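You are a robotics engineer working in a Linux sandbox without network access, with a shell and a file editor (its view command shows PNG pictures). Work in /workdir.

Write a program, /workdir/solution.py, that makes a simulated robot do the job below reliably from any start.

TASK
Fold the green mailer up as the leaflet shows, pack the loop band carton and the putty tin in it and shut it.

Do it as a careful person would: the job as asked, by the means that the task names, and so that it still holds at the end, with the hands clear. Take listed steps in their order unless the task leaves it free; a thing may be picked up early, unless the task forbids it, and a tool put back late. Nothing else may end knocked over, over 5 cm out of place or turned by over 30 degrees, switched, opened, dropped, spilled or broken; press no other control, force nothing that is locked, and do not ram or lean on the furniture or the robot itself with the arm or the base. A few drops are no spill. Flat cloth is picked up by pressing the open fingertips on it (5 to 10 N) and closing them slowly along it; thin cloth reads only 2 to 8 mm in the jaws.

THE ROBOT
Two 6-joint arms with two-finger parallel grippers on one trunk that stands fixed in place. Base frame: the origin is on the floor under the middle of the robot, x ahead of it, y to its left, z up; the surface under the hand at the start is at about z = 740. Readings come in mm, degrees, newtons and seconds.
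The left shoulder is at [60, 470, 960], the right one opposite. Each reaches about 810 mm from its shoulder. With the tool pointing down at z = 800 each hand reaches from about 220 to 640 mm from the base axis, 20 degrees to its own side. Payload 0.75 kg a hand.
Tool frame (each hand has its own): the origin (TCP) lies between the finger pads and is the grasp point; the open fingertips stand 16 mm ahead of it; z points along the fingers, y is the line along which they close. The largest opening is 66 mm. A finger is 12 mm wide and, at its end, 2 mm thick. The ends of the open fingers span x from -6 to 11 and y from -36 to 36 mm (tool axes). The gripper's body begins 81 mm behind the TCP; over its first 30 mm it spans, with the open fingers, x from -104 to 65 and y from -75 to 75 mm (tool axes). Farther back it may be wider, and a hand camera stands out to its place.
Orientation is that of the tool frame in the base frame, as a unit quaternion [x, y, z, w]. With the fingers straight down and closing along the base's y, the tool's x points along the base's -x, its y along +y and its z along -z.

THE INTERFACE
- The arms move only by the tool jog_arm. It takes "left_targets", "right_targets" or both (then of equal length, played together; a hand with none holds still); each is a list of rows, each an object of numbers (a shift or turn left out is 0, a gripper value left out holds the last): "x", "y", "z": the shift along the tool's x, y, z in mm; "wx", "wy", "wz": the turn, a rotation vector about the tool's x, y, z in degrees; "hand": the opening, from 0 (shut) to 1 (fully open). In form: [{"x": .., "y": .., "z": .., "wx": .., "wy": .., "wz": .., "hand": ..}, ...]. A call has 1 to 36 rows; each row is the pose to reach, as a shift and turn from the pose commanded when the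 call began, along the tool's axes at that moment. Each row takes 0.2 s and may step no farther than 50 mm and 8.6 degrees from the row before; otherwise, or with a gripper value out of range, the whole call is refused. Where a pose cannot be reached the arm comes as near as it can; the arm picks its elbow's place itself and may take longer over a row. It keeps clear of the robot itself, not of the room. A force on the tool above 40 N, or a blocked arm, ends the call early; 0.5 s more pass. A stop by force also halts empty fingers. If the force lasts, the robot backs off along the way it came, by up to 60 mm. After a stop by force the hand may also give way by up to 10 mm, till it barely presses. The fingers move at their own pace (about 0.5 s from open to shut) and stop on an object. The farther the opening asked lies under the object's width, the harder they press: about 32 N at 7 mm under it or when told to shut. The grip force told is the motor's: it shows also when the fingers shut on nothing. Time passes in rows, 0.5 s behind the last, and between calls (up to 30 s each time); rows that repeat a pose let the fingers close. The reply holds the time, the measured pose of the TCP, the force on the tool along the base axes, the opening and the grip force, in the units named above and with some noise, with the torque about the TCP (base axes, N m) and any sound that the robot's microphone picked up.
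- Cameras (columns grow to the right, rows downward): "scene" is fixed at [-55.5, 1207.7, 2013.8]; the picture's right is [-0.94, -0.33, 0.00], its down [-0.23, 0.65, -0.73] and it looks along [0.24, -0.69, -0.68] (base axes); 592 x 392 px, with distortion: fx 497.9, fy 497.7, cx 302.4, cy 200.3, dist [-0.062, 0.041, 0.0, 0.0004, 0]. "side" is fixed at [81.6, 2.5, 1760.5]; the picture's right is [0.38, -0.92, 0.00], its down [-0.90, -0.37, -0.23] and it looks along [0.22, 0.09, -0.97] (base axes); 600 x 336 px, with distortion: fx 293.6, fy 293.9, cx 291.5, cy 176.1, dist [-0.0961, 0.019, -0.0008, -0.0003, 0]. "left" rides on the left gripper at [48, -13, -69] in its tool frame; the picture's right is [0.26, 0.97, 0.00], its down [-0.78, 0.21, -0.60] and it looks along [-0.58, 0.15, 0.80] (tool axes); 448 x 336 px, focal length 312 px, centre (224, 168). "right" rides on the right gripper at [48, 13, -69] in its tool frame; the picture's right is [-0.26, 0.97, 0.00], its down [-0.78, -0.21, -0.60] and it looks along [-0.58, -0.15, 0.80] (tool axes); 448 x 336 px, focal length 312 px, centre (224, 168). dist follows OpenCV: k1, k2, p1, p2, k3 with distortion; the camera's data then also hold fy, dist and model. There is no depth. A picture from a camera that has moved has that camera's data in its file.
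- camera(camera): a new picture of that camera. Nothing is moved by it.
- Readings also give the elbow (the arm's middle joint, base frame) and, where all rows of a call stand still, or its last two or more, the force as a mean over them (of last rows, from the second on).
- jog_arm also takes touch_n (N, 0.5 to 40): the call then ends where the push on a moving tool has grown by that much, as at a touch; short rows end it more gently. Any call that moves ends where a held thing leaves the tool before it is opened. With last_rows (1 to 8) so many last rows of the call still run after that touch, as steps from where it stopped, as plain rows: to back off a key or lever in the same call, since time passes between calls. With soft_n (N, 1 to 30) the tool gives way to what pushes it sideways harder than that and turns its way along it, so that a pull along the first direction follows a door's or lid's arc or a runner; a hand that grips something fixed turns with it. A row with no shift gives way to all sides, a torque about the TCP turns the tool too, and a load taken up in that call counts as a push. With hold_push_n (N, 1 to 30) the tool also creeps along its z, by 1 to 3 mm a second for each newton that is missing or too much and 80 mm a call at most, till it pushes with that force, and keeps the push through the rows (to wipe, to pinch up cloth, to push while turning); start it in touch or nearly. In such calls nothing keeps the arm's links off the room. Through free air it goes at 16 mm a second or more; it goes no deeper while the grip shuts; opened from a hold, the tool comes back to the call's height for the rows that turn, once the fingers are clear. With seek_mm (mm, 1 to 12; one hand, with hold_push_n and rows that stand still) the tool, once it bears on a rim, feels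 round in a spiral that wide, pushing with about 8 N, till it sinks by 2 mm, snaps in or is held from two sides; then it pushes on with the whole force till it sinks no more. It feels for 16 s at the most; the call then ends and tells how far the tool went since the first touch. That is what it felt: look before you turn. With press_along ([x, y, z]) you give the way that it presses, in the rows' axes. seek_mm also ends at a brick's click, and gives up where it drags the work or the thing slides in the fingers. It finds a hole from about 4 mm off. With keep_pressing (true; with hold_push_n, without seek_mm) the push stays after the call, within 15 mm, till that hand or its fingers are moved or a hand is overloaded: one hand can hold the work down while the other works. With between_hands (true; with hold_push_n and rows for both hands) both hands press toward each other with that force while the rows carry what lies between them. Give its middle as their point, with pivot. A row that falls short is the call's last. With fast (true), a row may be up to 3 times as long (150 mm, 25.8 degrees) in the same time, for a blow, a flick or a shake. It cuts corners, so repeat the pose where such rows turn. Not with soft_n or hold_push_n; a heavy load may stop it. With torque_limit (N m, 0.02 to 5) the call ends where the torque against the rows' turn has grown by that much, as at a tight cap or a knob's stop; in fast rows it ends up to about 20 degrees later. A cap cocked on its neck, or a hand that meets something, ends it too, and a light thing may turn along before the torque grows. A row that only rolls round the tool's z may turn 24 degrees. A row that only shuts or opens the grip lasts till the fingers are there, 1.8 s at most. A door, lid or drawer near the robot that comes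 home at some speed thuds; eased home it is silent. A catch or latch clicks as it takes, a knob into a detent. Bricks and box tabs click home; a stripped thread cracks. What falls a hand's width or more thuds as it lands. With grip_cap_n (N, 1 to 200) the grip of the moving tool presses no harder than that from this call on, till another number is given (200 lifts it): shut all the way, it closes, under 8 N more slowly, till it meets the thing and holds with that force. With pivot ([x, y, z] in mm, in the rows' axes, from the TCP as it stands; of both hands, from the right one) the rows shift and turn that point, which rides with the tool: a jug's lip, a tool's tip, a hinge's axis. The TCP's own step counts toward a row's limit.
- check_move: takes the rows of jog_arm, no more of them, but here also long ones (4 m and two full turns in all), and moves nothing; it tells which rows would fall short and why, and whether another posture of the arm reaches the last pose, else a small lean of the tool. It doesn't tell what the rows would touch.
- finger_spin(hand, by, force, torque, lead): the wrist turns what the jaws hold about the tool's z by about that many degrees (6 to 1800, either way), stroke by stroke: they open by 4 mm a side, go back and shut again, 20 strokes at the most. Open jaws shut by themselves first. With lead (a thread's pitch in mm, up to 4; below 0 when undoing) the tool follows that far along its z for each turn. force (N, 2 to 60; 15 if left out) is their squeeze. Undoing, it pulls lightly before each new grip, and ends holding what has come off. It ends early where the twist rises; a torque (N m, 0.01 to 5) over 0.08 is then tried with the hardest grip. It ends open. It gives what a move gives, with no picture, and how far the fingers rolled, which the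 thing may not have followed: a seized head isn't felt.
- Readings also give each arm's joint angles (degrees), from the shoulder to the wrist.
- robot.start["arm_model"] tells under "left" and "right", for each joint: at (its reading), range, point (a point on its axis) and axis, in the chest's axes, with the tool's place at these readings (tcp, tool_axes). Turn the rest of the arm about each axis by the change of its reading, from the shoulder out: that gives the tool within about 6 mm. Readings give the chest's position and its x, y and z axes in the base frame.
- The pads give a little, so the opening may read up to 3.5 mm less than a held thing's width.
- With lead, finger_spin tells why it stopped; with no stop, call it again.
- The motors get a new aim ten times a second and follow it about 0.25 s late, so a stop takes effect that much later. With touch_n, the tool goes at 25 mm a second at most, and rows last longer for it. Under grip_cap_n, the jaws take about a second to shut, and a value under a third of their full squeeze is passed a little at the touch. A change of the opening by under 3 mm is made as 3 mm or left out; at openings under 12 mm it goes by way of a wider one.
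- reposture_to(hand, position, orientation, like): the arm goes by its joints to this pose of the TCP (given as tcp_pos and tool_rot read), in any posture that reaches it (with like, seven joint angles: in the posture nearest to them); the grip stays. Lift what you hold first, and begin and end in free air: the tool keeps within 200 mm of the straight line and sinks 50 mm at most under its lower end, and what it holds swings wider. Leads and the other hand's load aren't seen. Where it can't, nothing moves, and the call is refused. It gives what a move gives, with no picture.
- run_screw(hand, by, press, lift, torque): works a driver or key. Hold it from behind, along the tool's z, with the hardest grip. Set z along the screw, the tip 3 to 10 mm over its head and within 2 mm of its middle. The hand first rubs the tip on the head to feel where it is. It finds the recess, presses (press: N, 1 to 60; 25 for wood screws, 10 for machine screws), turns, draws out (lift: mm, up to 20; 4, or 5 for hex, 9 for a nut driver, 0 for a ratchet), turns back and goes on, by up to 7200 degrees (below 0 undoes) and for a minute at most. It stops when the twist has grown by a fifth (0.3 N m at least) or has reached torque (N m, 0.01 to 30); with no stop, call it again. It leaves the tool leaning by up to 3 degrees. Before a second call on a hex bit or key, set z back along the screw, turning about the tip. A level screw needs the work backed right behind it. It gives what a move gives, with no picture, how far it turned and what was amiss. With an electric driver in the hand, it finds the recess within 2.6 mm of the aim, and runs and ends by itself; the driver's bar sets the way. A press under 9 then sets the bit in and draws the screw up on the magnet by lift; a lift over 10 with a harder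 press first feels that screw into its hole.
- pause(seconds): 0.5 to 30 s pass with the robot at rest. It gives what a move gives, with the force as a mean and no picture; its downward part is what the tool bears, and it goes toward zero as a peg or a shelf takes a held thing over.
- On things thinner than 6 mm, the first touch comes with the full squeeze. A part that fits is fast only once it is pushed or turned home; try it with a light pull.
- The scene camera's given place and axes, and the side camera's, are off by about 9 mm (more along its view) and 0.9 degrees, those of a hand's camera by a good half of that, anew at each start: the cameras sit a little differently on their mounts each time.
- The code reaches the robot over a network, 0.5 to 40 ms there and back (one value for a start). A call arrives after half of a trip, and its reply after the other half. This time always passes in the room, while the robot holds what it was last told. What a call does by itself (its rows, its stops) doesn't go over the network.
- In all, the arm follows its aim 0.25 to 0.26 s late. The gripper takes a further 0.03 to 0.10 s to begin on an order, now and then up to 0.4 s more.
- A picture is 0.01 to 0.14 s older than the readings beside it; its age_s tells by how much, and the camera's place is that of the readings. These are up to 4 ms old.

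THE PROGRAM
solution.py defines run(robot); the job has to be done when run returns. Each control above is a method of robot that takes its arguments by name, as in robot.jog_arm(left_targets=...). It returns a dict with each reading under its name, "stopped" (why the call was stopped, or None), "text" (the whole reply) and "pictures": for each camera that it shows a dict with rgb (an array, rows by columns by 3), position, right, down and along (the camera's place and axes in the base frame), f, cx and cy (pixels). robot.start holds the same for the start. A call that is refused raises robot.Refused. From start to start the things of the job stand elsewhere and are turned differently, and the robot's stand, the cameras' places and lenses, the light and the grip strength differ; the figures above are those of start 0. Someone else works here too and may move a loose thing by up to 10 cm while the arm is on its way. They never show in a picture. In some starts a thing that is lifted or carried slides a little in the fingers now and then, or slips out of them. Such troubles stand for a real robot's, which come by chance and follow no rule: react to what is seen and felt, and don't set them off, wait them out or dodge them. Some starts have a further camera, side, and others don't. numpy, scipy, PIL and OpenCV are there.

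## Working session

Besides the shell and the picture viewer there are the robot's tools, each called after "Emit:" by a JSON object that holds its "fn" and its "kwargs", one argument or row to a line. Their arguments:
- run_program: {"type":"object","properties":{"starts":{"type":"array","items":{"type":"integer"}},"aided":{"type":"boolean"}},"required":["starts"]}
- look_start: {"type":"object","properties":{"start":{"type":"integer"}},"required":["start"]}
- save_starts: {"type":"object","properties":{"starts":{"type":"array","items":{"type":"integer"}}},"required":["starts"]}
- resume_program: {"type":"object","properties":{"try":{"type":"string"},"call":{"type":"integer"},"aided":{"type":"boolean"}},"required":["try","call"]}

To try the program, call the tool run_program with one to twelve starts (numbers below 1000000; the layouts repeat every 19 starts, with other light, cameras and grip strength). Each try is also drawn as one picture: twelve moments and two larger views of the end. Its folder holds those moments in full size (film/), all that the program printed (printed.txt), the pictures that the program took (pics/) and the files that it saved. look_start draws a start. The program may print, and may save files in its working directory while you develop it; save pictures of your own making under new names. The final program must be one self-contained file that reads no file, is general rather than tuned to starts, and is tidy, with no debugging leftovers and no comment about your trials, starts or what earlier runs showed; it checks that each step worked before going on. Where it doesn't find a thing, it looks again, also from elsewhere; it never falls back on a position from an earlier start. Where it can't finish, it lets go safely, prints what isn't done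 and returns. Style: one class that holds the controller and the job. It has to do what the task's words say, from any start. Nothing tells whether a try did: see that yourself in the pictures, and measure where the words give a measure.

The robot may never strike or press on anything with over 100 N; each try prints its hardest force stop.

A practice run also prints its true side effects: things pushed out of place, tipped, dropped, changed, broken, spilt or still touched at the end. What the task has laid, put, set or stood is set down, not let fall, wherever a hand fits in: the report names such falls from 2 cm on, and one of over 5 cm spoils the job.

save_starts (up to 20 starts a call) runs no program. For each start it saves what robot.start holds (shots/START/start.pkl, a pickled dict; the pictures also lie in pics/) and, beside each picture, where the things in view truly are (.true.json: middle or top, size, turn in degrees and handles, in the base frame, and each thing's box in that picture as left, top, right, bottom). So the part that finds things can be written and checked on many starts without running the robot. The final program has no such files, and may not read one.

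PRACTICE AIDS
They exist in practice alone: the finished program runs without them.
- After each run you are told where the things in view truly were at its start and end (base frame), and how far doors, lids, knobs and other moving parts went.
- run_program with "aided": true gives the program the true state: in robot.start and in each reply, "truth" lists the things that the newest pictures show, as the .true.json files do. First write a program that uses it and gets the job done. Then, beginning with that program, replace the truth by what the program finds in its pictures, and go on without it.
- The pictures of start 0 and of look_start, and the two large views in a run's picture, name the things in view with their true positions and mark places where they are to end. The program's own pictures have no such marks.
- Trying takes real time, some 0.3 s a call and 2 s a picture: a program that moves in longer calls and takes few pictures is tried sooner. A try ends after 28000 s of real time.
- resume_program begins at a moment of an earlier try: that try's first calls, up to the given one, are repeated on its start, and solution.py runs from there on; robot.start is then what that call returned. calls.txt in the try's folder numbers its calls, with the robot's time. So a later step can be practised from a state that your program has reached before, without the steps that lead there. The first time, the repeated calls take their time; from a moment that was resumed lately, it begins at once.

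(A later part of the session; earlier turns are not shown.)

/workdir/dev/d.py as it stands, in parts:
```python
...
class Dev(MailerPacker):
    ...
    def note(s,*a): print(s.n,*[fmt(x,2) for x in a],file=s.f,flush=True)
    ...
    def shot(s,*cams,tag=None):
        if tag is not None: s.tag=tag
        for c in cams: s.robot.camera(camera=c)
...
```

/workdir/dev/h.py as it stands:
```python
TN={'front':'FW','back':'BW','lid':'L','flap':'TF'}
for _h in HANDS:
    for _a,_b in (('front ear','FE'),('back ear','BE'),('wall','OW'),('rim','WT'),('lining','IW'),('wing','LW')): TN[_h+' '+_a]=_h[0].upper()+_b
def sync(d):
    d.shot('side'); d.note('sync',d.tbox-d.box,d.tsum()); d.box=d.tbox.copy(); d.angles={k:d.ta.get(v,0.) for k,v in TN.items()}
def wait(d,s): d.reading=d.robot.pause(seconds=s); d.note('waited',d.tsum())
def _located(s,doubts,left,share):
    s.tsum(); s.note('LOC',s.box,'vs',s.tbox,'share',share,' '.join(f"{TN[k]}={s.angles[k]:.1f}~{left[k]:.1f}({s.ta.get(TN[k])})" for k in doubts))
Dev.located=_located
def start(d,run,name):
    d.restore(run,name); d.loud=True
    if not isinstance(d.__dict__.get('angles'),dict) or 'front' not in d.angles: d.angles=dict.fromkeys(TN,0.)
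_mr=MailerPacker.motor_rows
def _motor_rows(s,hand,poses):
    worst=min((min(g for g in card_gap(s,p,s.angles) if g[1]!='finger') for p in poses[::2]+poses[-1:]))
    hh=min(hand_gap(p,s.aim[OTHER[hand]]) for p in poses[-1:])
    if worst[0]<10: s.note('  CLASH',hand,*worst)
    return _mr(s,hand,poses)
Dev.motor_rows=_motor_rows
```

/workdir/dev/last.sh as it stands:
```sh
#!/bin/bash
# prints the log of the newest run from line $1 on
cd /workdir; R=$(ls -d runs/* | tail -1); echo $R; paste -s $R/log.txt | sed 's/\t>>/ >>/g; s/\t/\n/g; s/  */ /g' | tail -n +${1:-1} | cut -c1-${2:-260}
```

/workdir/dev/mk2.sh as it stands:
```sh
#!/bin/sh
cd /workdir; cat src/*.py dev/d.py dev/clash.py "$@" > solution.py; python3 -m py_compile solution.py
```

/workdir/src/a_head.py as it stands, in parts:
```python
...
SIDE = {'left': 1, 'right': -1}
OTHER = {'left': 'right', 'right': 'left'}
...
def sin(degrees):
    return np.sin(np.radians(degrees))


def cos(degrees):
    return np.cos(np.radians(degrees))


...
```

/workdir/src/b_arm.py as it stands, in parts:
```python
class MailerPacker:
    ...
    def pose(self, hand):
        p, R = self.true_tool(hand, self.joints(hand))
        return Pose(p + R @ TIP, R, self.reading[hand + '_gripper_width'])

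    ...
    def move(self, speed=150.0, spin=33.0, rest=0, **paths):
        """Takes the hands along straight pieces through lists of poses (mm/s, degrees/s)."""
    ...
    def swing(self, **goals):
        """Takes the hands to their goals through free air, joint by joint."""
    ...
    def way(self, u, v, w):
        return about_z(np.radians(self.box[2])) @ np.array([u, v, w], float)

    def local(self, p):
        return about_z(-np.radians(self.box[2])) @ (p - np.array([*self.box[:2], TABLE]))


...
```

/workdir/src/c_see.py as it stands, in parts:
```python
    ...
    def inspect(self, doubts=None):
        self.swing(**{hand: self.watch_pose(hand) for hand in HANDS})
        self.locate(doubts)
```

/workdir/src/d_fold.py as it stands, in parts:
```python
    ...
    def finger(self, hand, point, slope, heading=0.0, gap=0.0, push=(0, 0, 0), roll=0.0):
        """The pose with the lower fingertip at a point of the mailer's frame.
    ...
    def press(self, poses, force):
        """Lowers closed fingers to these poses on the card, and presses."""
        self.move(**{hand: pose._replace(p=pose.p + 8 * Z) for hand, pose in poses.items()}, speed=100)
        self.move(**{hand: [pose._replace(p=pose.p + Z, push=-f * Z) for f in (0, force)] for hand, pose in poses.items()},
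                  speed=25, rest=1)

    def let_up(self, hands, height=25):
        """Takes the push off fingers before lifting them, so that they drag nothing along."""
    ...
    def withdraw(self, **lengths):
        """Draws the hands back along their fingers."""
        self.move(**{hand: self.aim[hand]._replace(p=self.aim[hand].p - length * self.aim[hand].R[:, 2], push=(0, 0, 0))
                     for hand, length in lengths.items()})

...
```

```bash
cd /workdir && bash dev/last.sh 1 170 | grep -v ' cam [lr]' | sed -E 's/ [LR](BE|FE|LW|WT|OW|IW):-?[01](\.[0-9])?\b//g'
```

```text
runs/031_start16
93 l -141,161,201 e 0.8,-0.5,1.7 F 6,-8,0 g66 | r -141,-160,200 e 0.6,0.4,0.2 F 1,1,-7 g66 @389,0,742 y-1 t0 LLW:13.2
95 LOC 393.62,4.56,-1.11 vs 389.00,0.00,-1.00 share 0.80 BW=77.2~0.7(None) LLW=14.2~1.9(13.2) L=7.0~1.2(None)
96 l -95,78,86 e 0.3,-0.1,-0.2 F -5,10,1 g66 | r -30,10,83 e 0.2,0.5,1.2 F -7,-10,3 g0 @389,0,742 y-1 t0 BW:78.9 L:5.2 LLW:13.2
97 l -95,78,14 e -1.0,0.1,-0.3 F 1,-2,4 g66 | r -30,10,11 e 1.1,-0.3,1.1 F -2,-2,4 g0 @389,0,742 y-1 t0 BW:78.9 L:5.2
98 l -95,78,6 e -1.1,0.6,0.3 F 3,-5,11 g66 @389,0,742 y-1 t0 BW:78.9 L:5.2
99 r -30,10,11 e 1.0,0.1,0.4 F -2,-1,4 g0 @389,0,742 y-1 t0 BW:78.9 L:5.2
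100 r -30,10,4 e 1.1,-1.3,-0.6 F -2,-1,15 g0 @389,0,741 y-1 t0 BW:78.9 L:5.2
101 r -34,10,4 e -0.5,-1.8,-0.7 F 9,6,4 g0 @385,0,741 y-1 t0 BW:78.1 L:5.2
102 l -93,78,6 e -2.6,-0.1,0.3 F -13,13,9 g66 @385,0,741 y-1 t0 BW:78.1 L:5.3
103 l -93,78,12 e -2.9,0.1,-3.0 F -4,-2,-10 g66 @385,0,741 y-1 t0 BW:78.1 FW:2.7 L:5.3
104 l -91,78,22 e 10.9,4.2,0.5 F -0,0,-7 g66 @385,1,741 y-2 t0 BW:77.7 FW:0.6 L:5.3
105 l -86,78,35 e 9.5,3.8,-0.4 F -1,0,-8 g66 @384,1,741 y-1 t0 BW:77.5 FW:0.6 L:5.3
106 l -77,78,48 e 9.3,4.3,0.7 F 0,-1,-7 g66 @383,1,741 y-1 t0 BW:77.5 FW:0.6 L:5.3 LLW:13.2
107 l -77,78,48 e 3.2,-0.7,2.0 F 5,-8,-5 g66 | r -34,10,4 e -3.0,-0.9,-0.5 F -0,1,6 g0 @383,1,741 y-1 t0 BW:77.5 FW:0.6 L:5.3 LLW:13.2
108 l -102,78,48 e 0.4,-0.6,-0.6 F 6,-11,-5 g66 @383,1,741 y-1 t0 BW:77.5 FW:0.6 L:5.3
109 r -34,9,74 e 0.0,0.5,-0.8 F 1,3,-7 g0 @383,1,741 y-1 t0 BW:77.5 FW:0.6 L:5.3 LLW:13.2
110 l -111,78,117 e -0.1,1.6,-0.8 F 0,1,-8 g66 @383,1,741 y-1 t0 BW:77.5 FW:0.6 L:5.3 LLW:13.2
111 l -143,158,201 e 2.0,-1.7,2.3 F 7,-9,-1 g66 | r -137,-165,200 e 1.0,2.1,0.3 F 5,9,-2 g66 @383,1,741 y-1 t0 FW:0.6 LLW:13.2
113 LOC 387.96,5.23,-1.33 vs 383.00,1.00,-1.00 share 0.81 FW=0.8~1.0(0.6) BW=75.5~0.7(77.5) L=7.8~1.2(5.3) LLW=14.2~1.7(13.2)
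114 l -95,78,86 e 0.2,-0.7,0.1 F -5,10,-0 g66 | r -30,10,83 e 1.4,0.9,1.1 F -7,-10,3 g0 @383,1,741 y-1 t0 BW:77.5 FW:0.6 L:5.3 LLW:13.2
115 l -95,78,14 e -0.4,-0.8,1.2 F 1,-2,4 g66 | r -30,10,11 e 1.9,0.8,1.6 F 1,1,3 g0 @383,1,741 y-1 t0 BW:77.5 FW:0.6 L:5.3
116 l -95,78,6 e -0.6,-0.8,0.4 F 2,-5,12 g66 @383,1,741 y-1 t0 BW:77.5 FW:0.6 L:5.3
117 r -30,10,11 e 1.7,0.3,-0.3 F -2,-2,3 g0 @383,1,741 y-1 t0 BW:77.5 FW:0.6 L:5.3
118 r -30,10,4 e 0.7,-1.6,-0.6 F -5,-8,16 g0 @384,1,741 y-1 t0 BW:77.5 FW:0.6 L:5.3
119 r -34,10,4 e -0.2,-2.1,-0.7 F 10,8,4 g0 @379,1,741 y-1 t0 BW:77.4 L:5.3
120 l -93,78,6 e -2.6,-1.2,0.5 F -11,10,10 g66 @379,1,741 y-1 t0 BW:77.4 L:5.3
121 l -93,78,12 e -2.1,0.2,-3.3 F -3,-1,-10 g66 @379,1,741 y-2 t0 BW:77.3 FW:2.9 L:5.3
122 l -91,78,22 e 8.9,4.6,0.0 F -0,1,-8 g66 @379,1,741 y-2 t0 BW:76.8 L:5.3
123 l -86,78,35 e 8.5,3.7,1.0 F -0,1,-8 g66 @378,2,741 y-2 t0 BW:76.7 L:5.3
124 l -77,78,48 e 8.7,4.1,0.4 F -1,1,-8 g66 @378,2,741 y-2 t0 BW:76.7 L:5.3 LLW:13.2
125 l -77,78,48 e 2.8,0.4,1.0 F 2,-3,-6 g66 | r -34,10,4 e -3.5,-1.3,-0.5 F 0,0,6 g0 @378,2,741 y-2 t0 BW:76.7 L:5.3 LLW:13.2
126 l -102,78,48 e 1.3,0.1,0.1 F 8,-12,-6 g66 @378,2,741 y-2 t0 BW:76.7 L:5.3
127 r -34,9,74 e 0.4,1.1,-1.9 F 1,2,-8 g0 @378,2,741 y-2 t0 BW:76.7 L:5.3 LLW:13.2
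128 l -111,78,117 e 0.5,-0.8,0.1 F 1,1,-7 g66 @378,2,741 y-2 t0 BW:76.7 L:5.3 LLW:13.2
129 l -142,158,201 e 1.5,-0.9,1.2 F 6,-10,-1 g66 | r -136,-167,200 e 1.7,1.3,2.0 F 6,10,-1 g66 @378,2,741 y-2 t0 LLW:13.2
131 LOC 382.88,6.21,-1.90 vs 378.00,2.00,-2.00 share 0.80 FW=0.4~1.0(0.3) BW=74.7~0.7(76.7) L=7.6~1.3(5.3) LLW=14.8~1.8(13.2)
132 l -95,78,86 e 0.2,-0.2,0.3 F -4,7,3 g66 | r -30,10,83 e -0.1,1.2,0.3 F -4,-7,4 g0 @378,2,741 y-2 t0 BW:76.7 L:5.3 LLW:13.2
133 l -95,78,14 e -0.5,-1.2,0.6 F 1,-3,4 g66 | r -30,10,11 e -1.2,-2.1,-3.3 F -6,-8,5 g0 @378,2,741 y-2 t0 BW:76.7 L:5.3
134 l -95,78,6 e -0.9,-0.3,0.4 F -3,6,8 g66 @378,2,741 y-2 t0 BW:76.7 L:5.3
135 r -30,10,11 e -1.5,-1.2,-3.4 F -5,-8,4 g0 @378,2,741 y-2 t0 BW:76.7 L:5.3
136 r -30,10,4 e -0.0,-0.9,-0.9 F -3,-3,17 g0 @378,2,741 y-2 t0 BW:76.7 L:5.3
137 r -34,10,4 e -0.9,-1.3,-0.7 F 8,5,5 g0 @374,3,741 y-2 t0 BW:76.1 L:5.3
138 l -93,78,6 e -2.5,-1.4,0.4 F -13,11,11 g66 @374,3,741 y-2 t0 BW:76 L:5.3
139 l -93,78,12 e -1.7,-0.3,-2.1 F -4,-1,-9 g66 @375,3,741 y-3 t0 BW:75.8 FW:2.8 L:5.4
140 l -91,78,22 e 10.1,4.7,0.3 F 0,1,-7 g66 @374,3,741 y-3 t0 BW:75.6 FW:0.8 L:5.4
141 l -86,78,35 e 7.9,3.8,0.2 F -0,1,-7 g66 @374,3,741 y-3 t0 BW:75.6 FW:0.8 L:5.4
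142 l -77,78,48 e 8.2,4.4,0.8 F 1,-0,-8 g66 @373,3,741 y-3 t0 BW:75.6 FW:0.8 L:5.4 LLW:13.2
143 l -77,78,48 e 2.5,0.5,2.0 F 2,-2,-7 g66 | r -34,10,4 e -4.0,-0.7,-0.3 F 0,2,4 g0 @373,3,741 y-3 t0 BW:75.6 FW:0.8 L:5.4 LLW:13.2
144 l -102,78,48 e 0.6,-0.2,0.6 F 6,-11,-5 g66 @373,3,741 y-3 t0 BW:75.6 FW:0.8 L:5.4
145 r -34,9,74 e -1.2,1.7,-1.5 F 1,1,-7 g0 @373,3,741 y-3 t0 BW:75.6 FW:0.8 L:5.4 LLW:13.2
146 l -111,78,117 e 2.1,0.6,-0.5 F 1,1,-7 g66 @373,3,741 y-3 t0 BW:75.6 FW:0.8 L:5.4 LLW:13.2
147 l -143,158,201 e -0.3,-0.3,1.3 F 5,-10,-0 g66 | r -134,-169,200 e 2.4,-0.0,0.9 F 4,9,-1 g66 @373,3,741 y-3 t0 FW:0.8 LLW:13.2
149 LOC 377.87,7.14,-2.66 vs 373.00,3.00,-3.00 share 0.77 FW=0.5~1.0(0.8) BW=74.0~0.7(75.6) L=7.3~1.2(5.4) LLW=13.9~1.8(13.2)
150 l -95,78,86 e 0.4,0.8,-0.2 F -5,9,2 g66 | r -30,10,83 e 0.3,1.6,0.0 F -5,-9,2 g0 @373,3,741 y-3 t0 BW:75.6 FW:0.8 L:5.4 LLW:13.2
151 l -95,78,14 e 0.2,0.0,-0.4 F 2,-2,4 g66 | r -30,10,11 e 0.8,-1.3,-1.1 F -2,-5,4 g0 @373,3,741 y-3 t0 BW:75.6 FW:0.8 L:5.4
152 l -95,78,6 e 0.0,0.2,0.3 F -0,1,11 g66 @373,3,741 y-3 t0 BW:75.6 FW:0.8 L:5.4
153 r -30,10,11 e 0.9,-1.2,-1.3 F -3,-4,4 g0 @373,3,741 y-3 t0 BW:75.6 FW:0.8 L:5.4
154 r -30,10,4 e 0.4,0.1,-0.7 F 0,0,18 g0 @373,3,741 y-3 t0 BW:75.6 FW:0.8 L:5.4
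155 r -34,10,4 e 0.4,-1.0,-0.7 F 7,7,4 g0 @370,2,741 y-3 t0 BW:75.6 FW:0.8 L:5.4
156 l -93,78,6 e -1.7,-0.3,0.4 F -11,11,10 g66 @370,2,741 y-3 t0 BW:75.6 FW:0.8 L:5.4
157 l -93,78,12 e -1.8,0.2,-2.5 F -5,-0,-10 g66 @370,2,741 y-3 t0 BW:75.5 FW:3.8 L:5.4
158 l -91,78,22 e -2.1,1.1,-5.1 F -5,-0,-11 g66 @370,2,741 y-3 t0 BW:75.1 FW:9.9 L:5.4
159 l -86,78,35 e 8.0,3.5,-0.3 F 0,0,-7 g66 @369,2,741 y-3 t0 BW:74.8 L:5.4
160 l -77,78,48 e 8.6,3.9,1.0 F -1,-0,-8 g66 @369,3,741 y-3 t0 BW:74.8 L:5.4 LLW:13.2
161 l -77,78,48 e 2.9,-1.3,2.1 F 5,-8,-5 g66 | r -34,10,4 e -2.7,-0.7,-0.4 F -2,-1,3 g0 @369,2,741 y-3 t0 BW:74.7 L:5.4 LLW:13.2
162 l -102,78,48 e 1.5,-1.3,0.7 F 7,-12,-6 g66 @368,2,741 y-3 t0 BW:74.7 L:5.4
163 r -33,9,74 e -1.3,1.2,-1.7 F 2,1,-8 g0 @368,2,741 y-3 t0 BW:74.7 L:5.4 LLW:13.2
164 l -111,78,117 e 1.0,2.1,0.2 F -1,1,-7 g66 @368,2,741 y-3 t0 BW:74.7 L:5.4 LLW:13.2
165 l -144,157,201 e 1.5,-0.9,1.4 F 5,-9,0 g66 | r -131,-172,200 e 1.3,-0.3,0.9 F 5,9,-1 g66 @368,2,741 y-3 t0 LLW:13.2
167 LOC 374.03,6.18,-3.35 vs 368.00,2.00,-3.00 share 0.76 FW=-1.3~1.3(0.0) BW=73.2~0.8(74.7) L=6.8~1.3(5.4) LLW=13.5~2.0(13.2)
167 SNAP fpry
168 l -113,-30,88 e 0.1,0.3,0.4 F -4,13,1 g40 | r 0,-135,73 e 0.9,1.0,0.5 F 1,1,4 g0 @368,2,741 y-3 t0 BW:74.7 L:5.4
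169 r 0,-135,11 e 1.7,0.5,-0.2 F -4,-3,7 g0 @368,2,741 y-3 t0 BW:74.7 L:5.4 LLW:13.2
170 r 0,-135,4 e 2.2,0.7,-0.1 F -4,-4,18 g0 @369,2,741 y-3 t0 BW:74.7 L:5.4 LLW:13.2
170 CLASH left -19.67 rail stand
170 run
 try: main(d)
 ~~~~^^^
 File "solution.py", line 1010, in main
 d.raise_front()
 ~~~~~~~~~~~~~^^
 File "solution.py", line 872, in raise_front
 self.move(left=ready, speed=80)
 ~~~~~~~~~^^^^^^^^^^^^^^^^^^^^^^
 File "solution.py", line 394, in move
 plan[hand] = self.motor_rows(hand, rows[hand] + rows[hand][-1:] * rest)
 ~~~~~~~~~~~~~~~^^^^^^^^^^^^^^^^^^^^^^^^^^^^^^^^^^^^^^^^^^^
 File "solution.py", line 1001, in _motor_rows
 return _mr(s,hand,poses)
 File "solution.py", line 408, in motor_rows
 raise Failed(f'the {hand} hand cannot reach {np.round(pose.p).tolist()}')
<run_path>.Failed: the left hand cannot reach [260.0, -17.0, 780.0]
```

```bash
cd /workdir && cat > dev/e22.py <<'E'
def trial(d,hand,edge,heading,radius,holder,name,slope=80,F=4,step=2,top=26,speed=10,pics=(),gap=66,roll=0):
    helper=OTHER[hand]; inward=np.array([sin(heading),-SIDE[hand]*cos(heading),0]); stand=np.array([*edge,0])-3.5*inward
    def L(inset,h,f=0.,down=0.): return d.finger(hand,stand+inset*inward+h*Z,slope,heading,gap,f*inward-down*Z,roll)
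    d.swing(**{hand:L(0,80),helper:holder._replace(p=holder.p+80*Z)})
    d.move(**{hand:L(0,8)},speed=100); d.move(**{hand:[L(0,.5),L(0,.5,down=3)]},speed=20,rest=1)
    d.press({helper:holder},14); held=d.aim[helper]; held=held._replace(p=held.p-d.way(*4*inward))
    d.move(**{helper:held._replace(push=held.push-d.way(*5*inward))},speed=5,rest=2)
    d.move(**{hand:[L(1,.5,F,2)]*2})
    def tip():
        p=d.pose(hand); y=p.R[:,1]*np.sign(p.R[2,1]); t=d.local(p.p-y*gap/2)-stand; return t@inward,t[2],np.degrees(np.arcsin(p.R[2,0]))
    o=['%.1f,%.1f r%.1f'%tip()]; w0=tip()[1]
    for k,h in enumerate(np.arange(2+step,top,step)):
        i=1+radius-np.sqrt(radius**2-h*h); d.move(**{hand:L(i,h,F)},speed=speed); t=tip(); a=d.ta.get(name,0)
        o.append('%.1f:%.1f'%(t[1]-w0,radius*sin(a)-(t[1]-w0)))
        if k in pics: d.shot(hand,tag=o[-1])
        if radius*sin(a)<t[1]-w0-4: break
    d.note(f'TRIAL s{slope} F{F} step{step}:',' '.join(o))
    d.move(**{hand:d.aim[hand]._replace(push=(0,0,0)),helper:held},rest=1)
    d.move(**{hand:d.aim[hand]._replace(p=d.aim[hand].p-d.way(*15*inward))},speed=25)
    d.let_up([helper],70); d.withdraw(**{hand:70}); d.inspect({'front':15})
def main(d):
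    start(d,'030_start16','back'); d.loud=False; d.inspect({'back':10,'lid':10,'left wing':10})
    for kw in (dict(F=4,pics=range(9),top=20),dict(F=8,top=20),dict(F=2,top=20),dict(F=4,slope=72,top=20)):
        trial(d,'left',(-124.1,78),90,62.6,d.finger('right',(-30,10,3),65,0,roll=180),'FW',**kw)
        if d.angles['front']>3: break
E
sh dev/mk2.sh dev/h.py dev/e22.py
```

```text
(no output)
```

Emit:
{"fn": "resume_program", "kwargs": {
  "try": "030_start16",
  "call": 92,
  "aided": true
}}

```text
start 16: the program ran to its end; ended at 277 s after 85 calls; force stops 0; side effects: none; picture: runs/032_start16/film.png
truly, at the start (base frame, mm): green mailer middle [311.0, -11.0, 741.0], turned -88.0 degrees; loop band carton middle [234.0, 358.0, 749.0], turned -5.0 degrees; green mailer inside top [315.0, -11.0, 743.0], turned -88.0 degrees; putty tin middle [430.0, -255.0, 749.0], turned 87.0 degrees; green mailer right outer wall middle [314.0, -141.0, 741.0], turned to 0.0 degrees (shut 90.0, open 0.0); green mailer right back ear middle [406.0, -131.0, 741.0], turned to 0.0 degrees (shut 90.0, open 0.0); green mailer right wall top middle [315.0, -176.0, 741.0], turned to 0.0 degrees (shut 90.0, open 0.0); green mailer back wall middle [404.0, -8.0, 741.0], turned to -0.0 degrees (shut 90.0, open 0.0); green mailer right inner wall middle [316.0, -210.0, 741.0], turned to 0.0 degrees (shut 90.0, open 0.0); green mailer right front ear middle [222.0, -136.0, 741.0], turned to -0.0 degrees (shut 90.0, open 0.0); green mailer front wall middle [218.0, -13.0, 741.0], turned to 0.0 degrees (shut 90.0, open 0.0); green mailer left outer wall middle [307.0, 119.0, 741.0], turned to 0.0 degrees (shut 90.0, open 0.0); green mailer left wall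 top middle [306.0, 154.0, 741.0], turned to 0.0 degrees (shut 90.0, open 0.0); green mailer left back ear middle [399.0, 114.0, 741.0], turned to 0.0 degrees (shut 90.0, open 0.0); green mailer left inner wall middle [305.0, 188.0, 741.0], turned to 0.0 degrees (shut 90.0, open 0.0); green mailer right lid wing middle [499.0, -116.0, 741.0], turned to 0.0 degrees (shut 90.0, open 0.0)
truly, at the end (base frame, mm): green mailer middle [376.0, -7.0, 741.0], turned -97.0 degrees; loop band carton middle [234.0, 358.0, 749.0], turned -5.0 degrees; green mailer inside top [380.0, -8.0, 743.0], turned -97.0 degrees; putty tin middle [430.0, -262.0, 749.0], turned 90.0 degrees; green mailer right front ear middle [269.0, -117.0, 742.0], turned to 1.0 degrees (shut 90.0, open 0.0); green mailer left front ear middle [300.0, 126.0, 742.0], turned to 0.1 degrees (shut 90.0, open 0.0); green mailer right lid wing middle [448.0, -128.0, 863.0], turned to 1.0 degrees (shut 90.0, open 0.0); green mailer right wall top middle [355.0, -171.0, 742.0], turned to 0.5 degrees (shut 90.0, open 0.0); green mailer right inner wall middle [351.0, -205.0, 742.0], turned to -0.0 degrees (shut 90.0, open 0.0); green mailer right outer wall middle [360.0, -136.0, 741.0], turned to 0.0 degrees (shut 90.0, open 0.0); green mailer left lid wing middle [471.0, 92.0, 863.0], turned to 13.2 degrees (shut 90.0, open 0.0); green mailer left outer wall middle [392.0, 122.0, 742.0], turned to 0.0 degrees (shut 90.0, open 0.0); green mailer left wall top middle [396.0, 156.0, 742.0], turned to 0.0 degrees (shut 90.0, open 0.0); green mailer front wall middle [284.0, 4.0, 742.0], turned to 0.0 degrees (shut 90.0, open 0.0); green mailer left inner wall middle [401.0, 190.0, 742.0], turned to 0.0 degrees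 (shut 90.0, open 0.0); green mailer right back ear middle [430.0, -137.0, 771.0], turned to -1.1 degrees (shut 90.0, open 0.0)
truly, parts that move: green mailer right outer wall turns from 90 (shut) to 0 (open) degrees: 0 at the start, 0 to 0.3 on the way, 0 at the end; green mailer right back ear turns from 90 (shut) to 0 (open) degrees: 0 at the start, -1.2 to 0 on the way, -1.1 at the end; green mailer right wall top turns from 90 (shut) to 0 (open) degrees: 0 at the start, 0 to 0.6 on the way, 0.5 at the end; green mailer back wall turns from 90 (shut) to 0 (open) degrees: -0 at the start, -0 to 78.9 on the way, 75.2 at the end; green mailer right inner wall turns from 90 (shut) to 0 (open) degrees: 0 at the start, 0 to 0 on the way, -0 at the end; green mailer right front ear turns from 90 (shut) to 0 (open) degrees: -0 at the start, -0 to 1.3 on the way, 1 at the end; green mailer front wall turns from 90 (shut) to 0 (open) degrees: 0 at the start, 0 to 11.8 on the way, 0 at the end; green mailer left outer wall turns from 90 (shut) to 0 (open) degrees: 0 at the start, 0 to 0.1 on the way, 0 at the end
```

```bash
cd /workdir && bash dev/last.sh 1 220; python3 dev/mont.py 32 100-125 cam=left c=4 s=1
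```

```text
runs/032_start16
95 LOC 393.96,4.28,-1.15 vs 389.00,0.00,-1.00 share 0.79 BW=77.3~0.7(None) LLW=14.2~1.9(13.2) L=7.0~1.2(None)
110 TRIAL s80 F4 step2: 0.4,0.8 r-0.0 1.7:-0.5 3.0:-0.8 4.2:-1.2 9.0:-7.9
117 LOC 390.70,2.50,-1.90 vs 386.00,-2.00,-2.00 share 0.79 BW=76.4~0.7(78.1) L=7.1~1.2(5.3) LLW=14.0~1.8(13.2) FW=-0.2~1.2(1.0)
130 TRIAL s80 F8 step2: 0.3,0.8 r-0.0 1.4:0.9 2.7:0.7 4.9:0.5 6.4:0.9 8.6:0.5 15.8:-15.7
137 LOC 389.76,-0.92,-6.15 vs 385.00,-5.00,-6.00 share 0.84 BW=74.2~0.7(75.6) L=7.2~1.3(5.4) LLW=13.6~1.8(13.2) FW=-0.2~1.0(0.1)
148 TRIAL s80 F2 step2: -0.1,0.8 r-0.1 0.5:-0.1 1.9:-0.3 3.9:-0.5 9.3:-8.2
155 LOC 385.08,-0.84,-6.42 vs 380.00,-5.00,-7.00 share 0.79 BW=73.9~0.7(75.3) L=7.1~1.2(5.4) LLW=13.5~1.8(13.2) FW=0.2~1.0(1.0)
170 TRIAL s72 F4 step2: 0.5,1.1 r-0.2 0.5:1.0 2.1:0.9 3.4:1.1 5.0:0.9 7.2:0.8 8.4:0.9 10.0:0.9 11.8:1.0
171 CLASH left 9.22 rail stand
177 LOC 380.63,-2.63,-7.08 vs 376.00,-7.00,-7.00 share 0.83 BW=74.0~0.8(75.2) L=7.1~1.3(5.4) LLW=13.0~1.9(13.2) FW=-1.0~1.2(0.0)
(672, 1792, 3)
```

```bash
cd /workdir; ls; ls dev src; wc -l src/*.py dev/*.py
```

```text
__pycache__
dev
pics
runs
shots
solution.py
src
start0
dev:
a.png
all_scene.png
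all_side.png
b.png
clash.py
common.py
core.py
d.py
e1.py
e10.py
e11.py
e12.py
e13.py
e14.py
e15.py
e16.py
e17.py
e18.py
e19.py
e2.py
e20.py
e21.py
e22.py
e3.py
e4.py
e5.py
e6.py
e7.py
e8.py
e9.py
fing1.py
fing2.py
fit1.py
fit10.py
fit2.py
fit3.py
fit4.py
fit5.py
fit6.py
fit7.py
fit8.py
fit9.py
flat.pkl
flat2.pkl
free_left.png
free_right.png
geo1.py
h.py
half.npy
kin.py
last.sh
lib.py
mk.sh
mk2.sh
mont.py
mosaic.png
mounts.pkl
plat.py
poses.pkl
rect.py
t1.py
t2.py
t3.py
t4.py
t5.py
t6.py
t7.py
t8.py
tq.py
tq2.py
v1.py
v2.py
vis0.py

src:
a_head.py
b_arm.py
c_calib.py
c_see.py
d_fold.py
   274 src/a_head.py
   187 src/b_arm.py
   172 src/c_calib.py
    88 src/c_see.py
   162 src/d_fold.py
    38 dev/clash.py
     5 dev/common.py
    17 dev/core.py
    62 dev/d.py
    19 dev/e1.py
    14 dev/e10.py
    23 dev/e11.py
    24 dev/e12.py
    38 dev/e13.py
    12 dev/e14.py
    35 dev/e15.py
    18 dev/e16.py
    20 dev/e17.py
     7 dev/e18.py
    24 dev/e19.py
    21 dev/e2.py
     9 dev/e20.py
     9 dev/e21.py
    25 dev/e22.py
    21 dev/e3.py
    34 dev/e4.py
    41 dev/e5.py
    14 dev/e6.py
    26 dev/e7.py
    32 dev/e8.py
    31 dev/e9.py
    14 dev/fing1.py
    29 dev/fing2.py
    25 dev/fit1.py
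     6 dev/fit10.py
    30 dev/fit2.py
    39 dev/fit3.py
    38 dev/fit4.py
    42 dev/fit5.py
    34 dev/fit6.py
    24 dev/fit7.py
    45 dev/fit8.py
    19 dev/fit9.py
    17 dev/geo1.py
    19 dev/h.py
    28 dev/kin.py
   109 dev/lib.py
    32 dev/mont.py
    25 dev/plat.py
    17 dev/rect.py
    18 dev/t1.py
    12 dev/t2.py
    14 dev/t3.py
    21 dev/t4.py
    20 dev/t5.py
    10 dev/t6.py
    16 dev/t7.py
    13 dev/t8.py
    13 dev/tq.py
    21 dev/tq2.py
    11 dev/v1.py
     9 dev/v2.py
    58 dev/vis0.py
  2330 total
```

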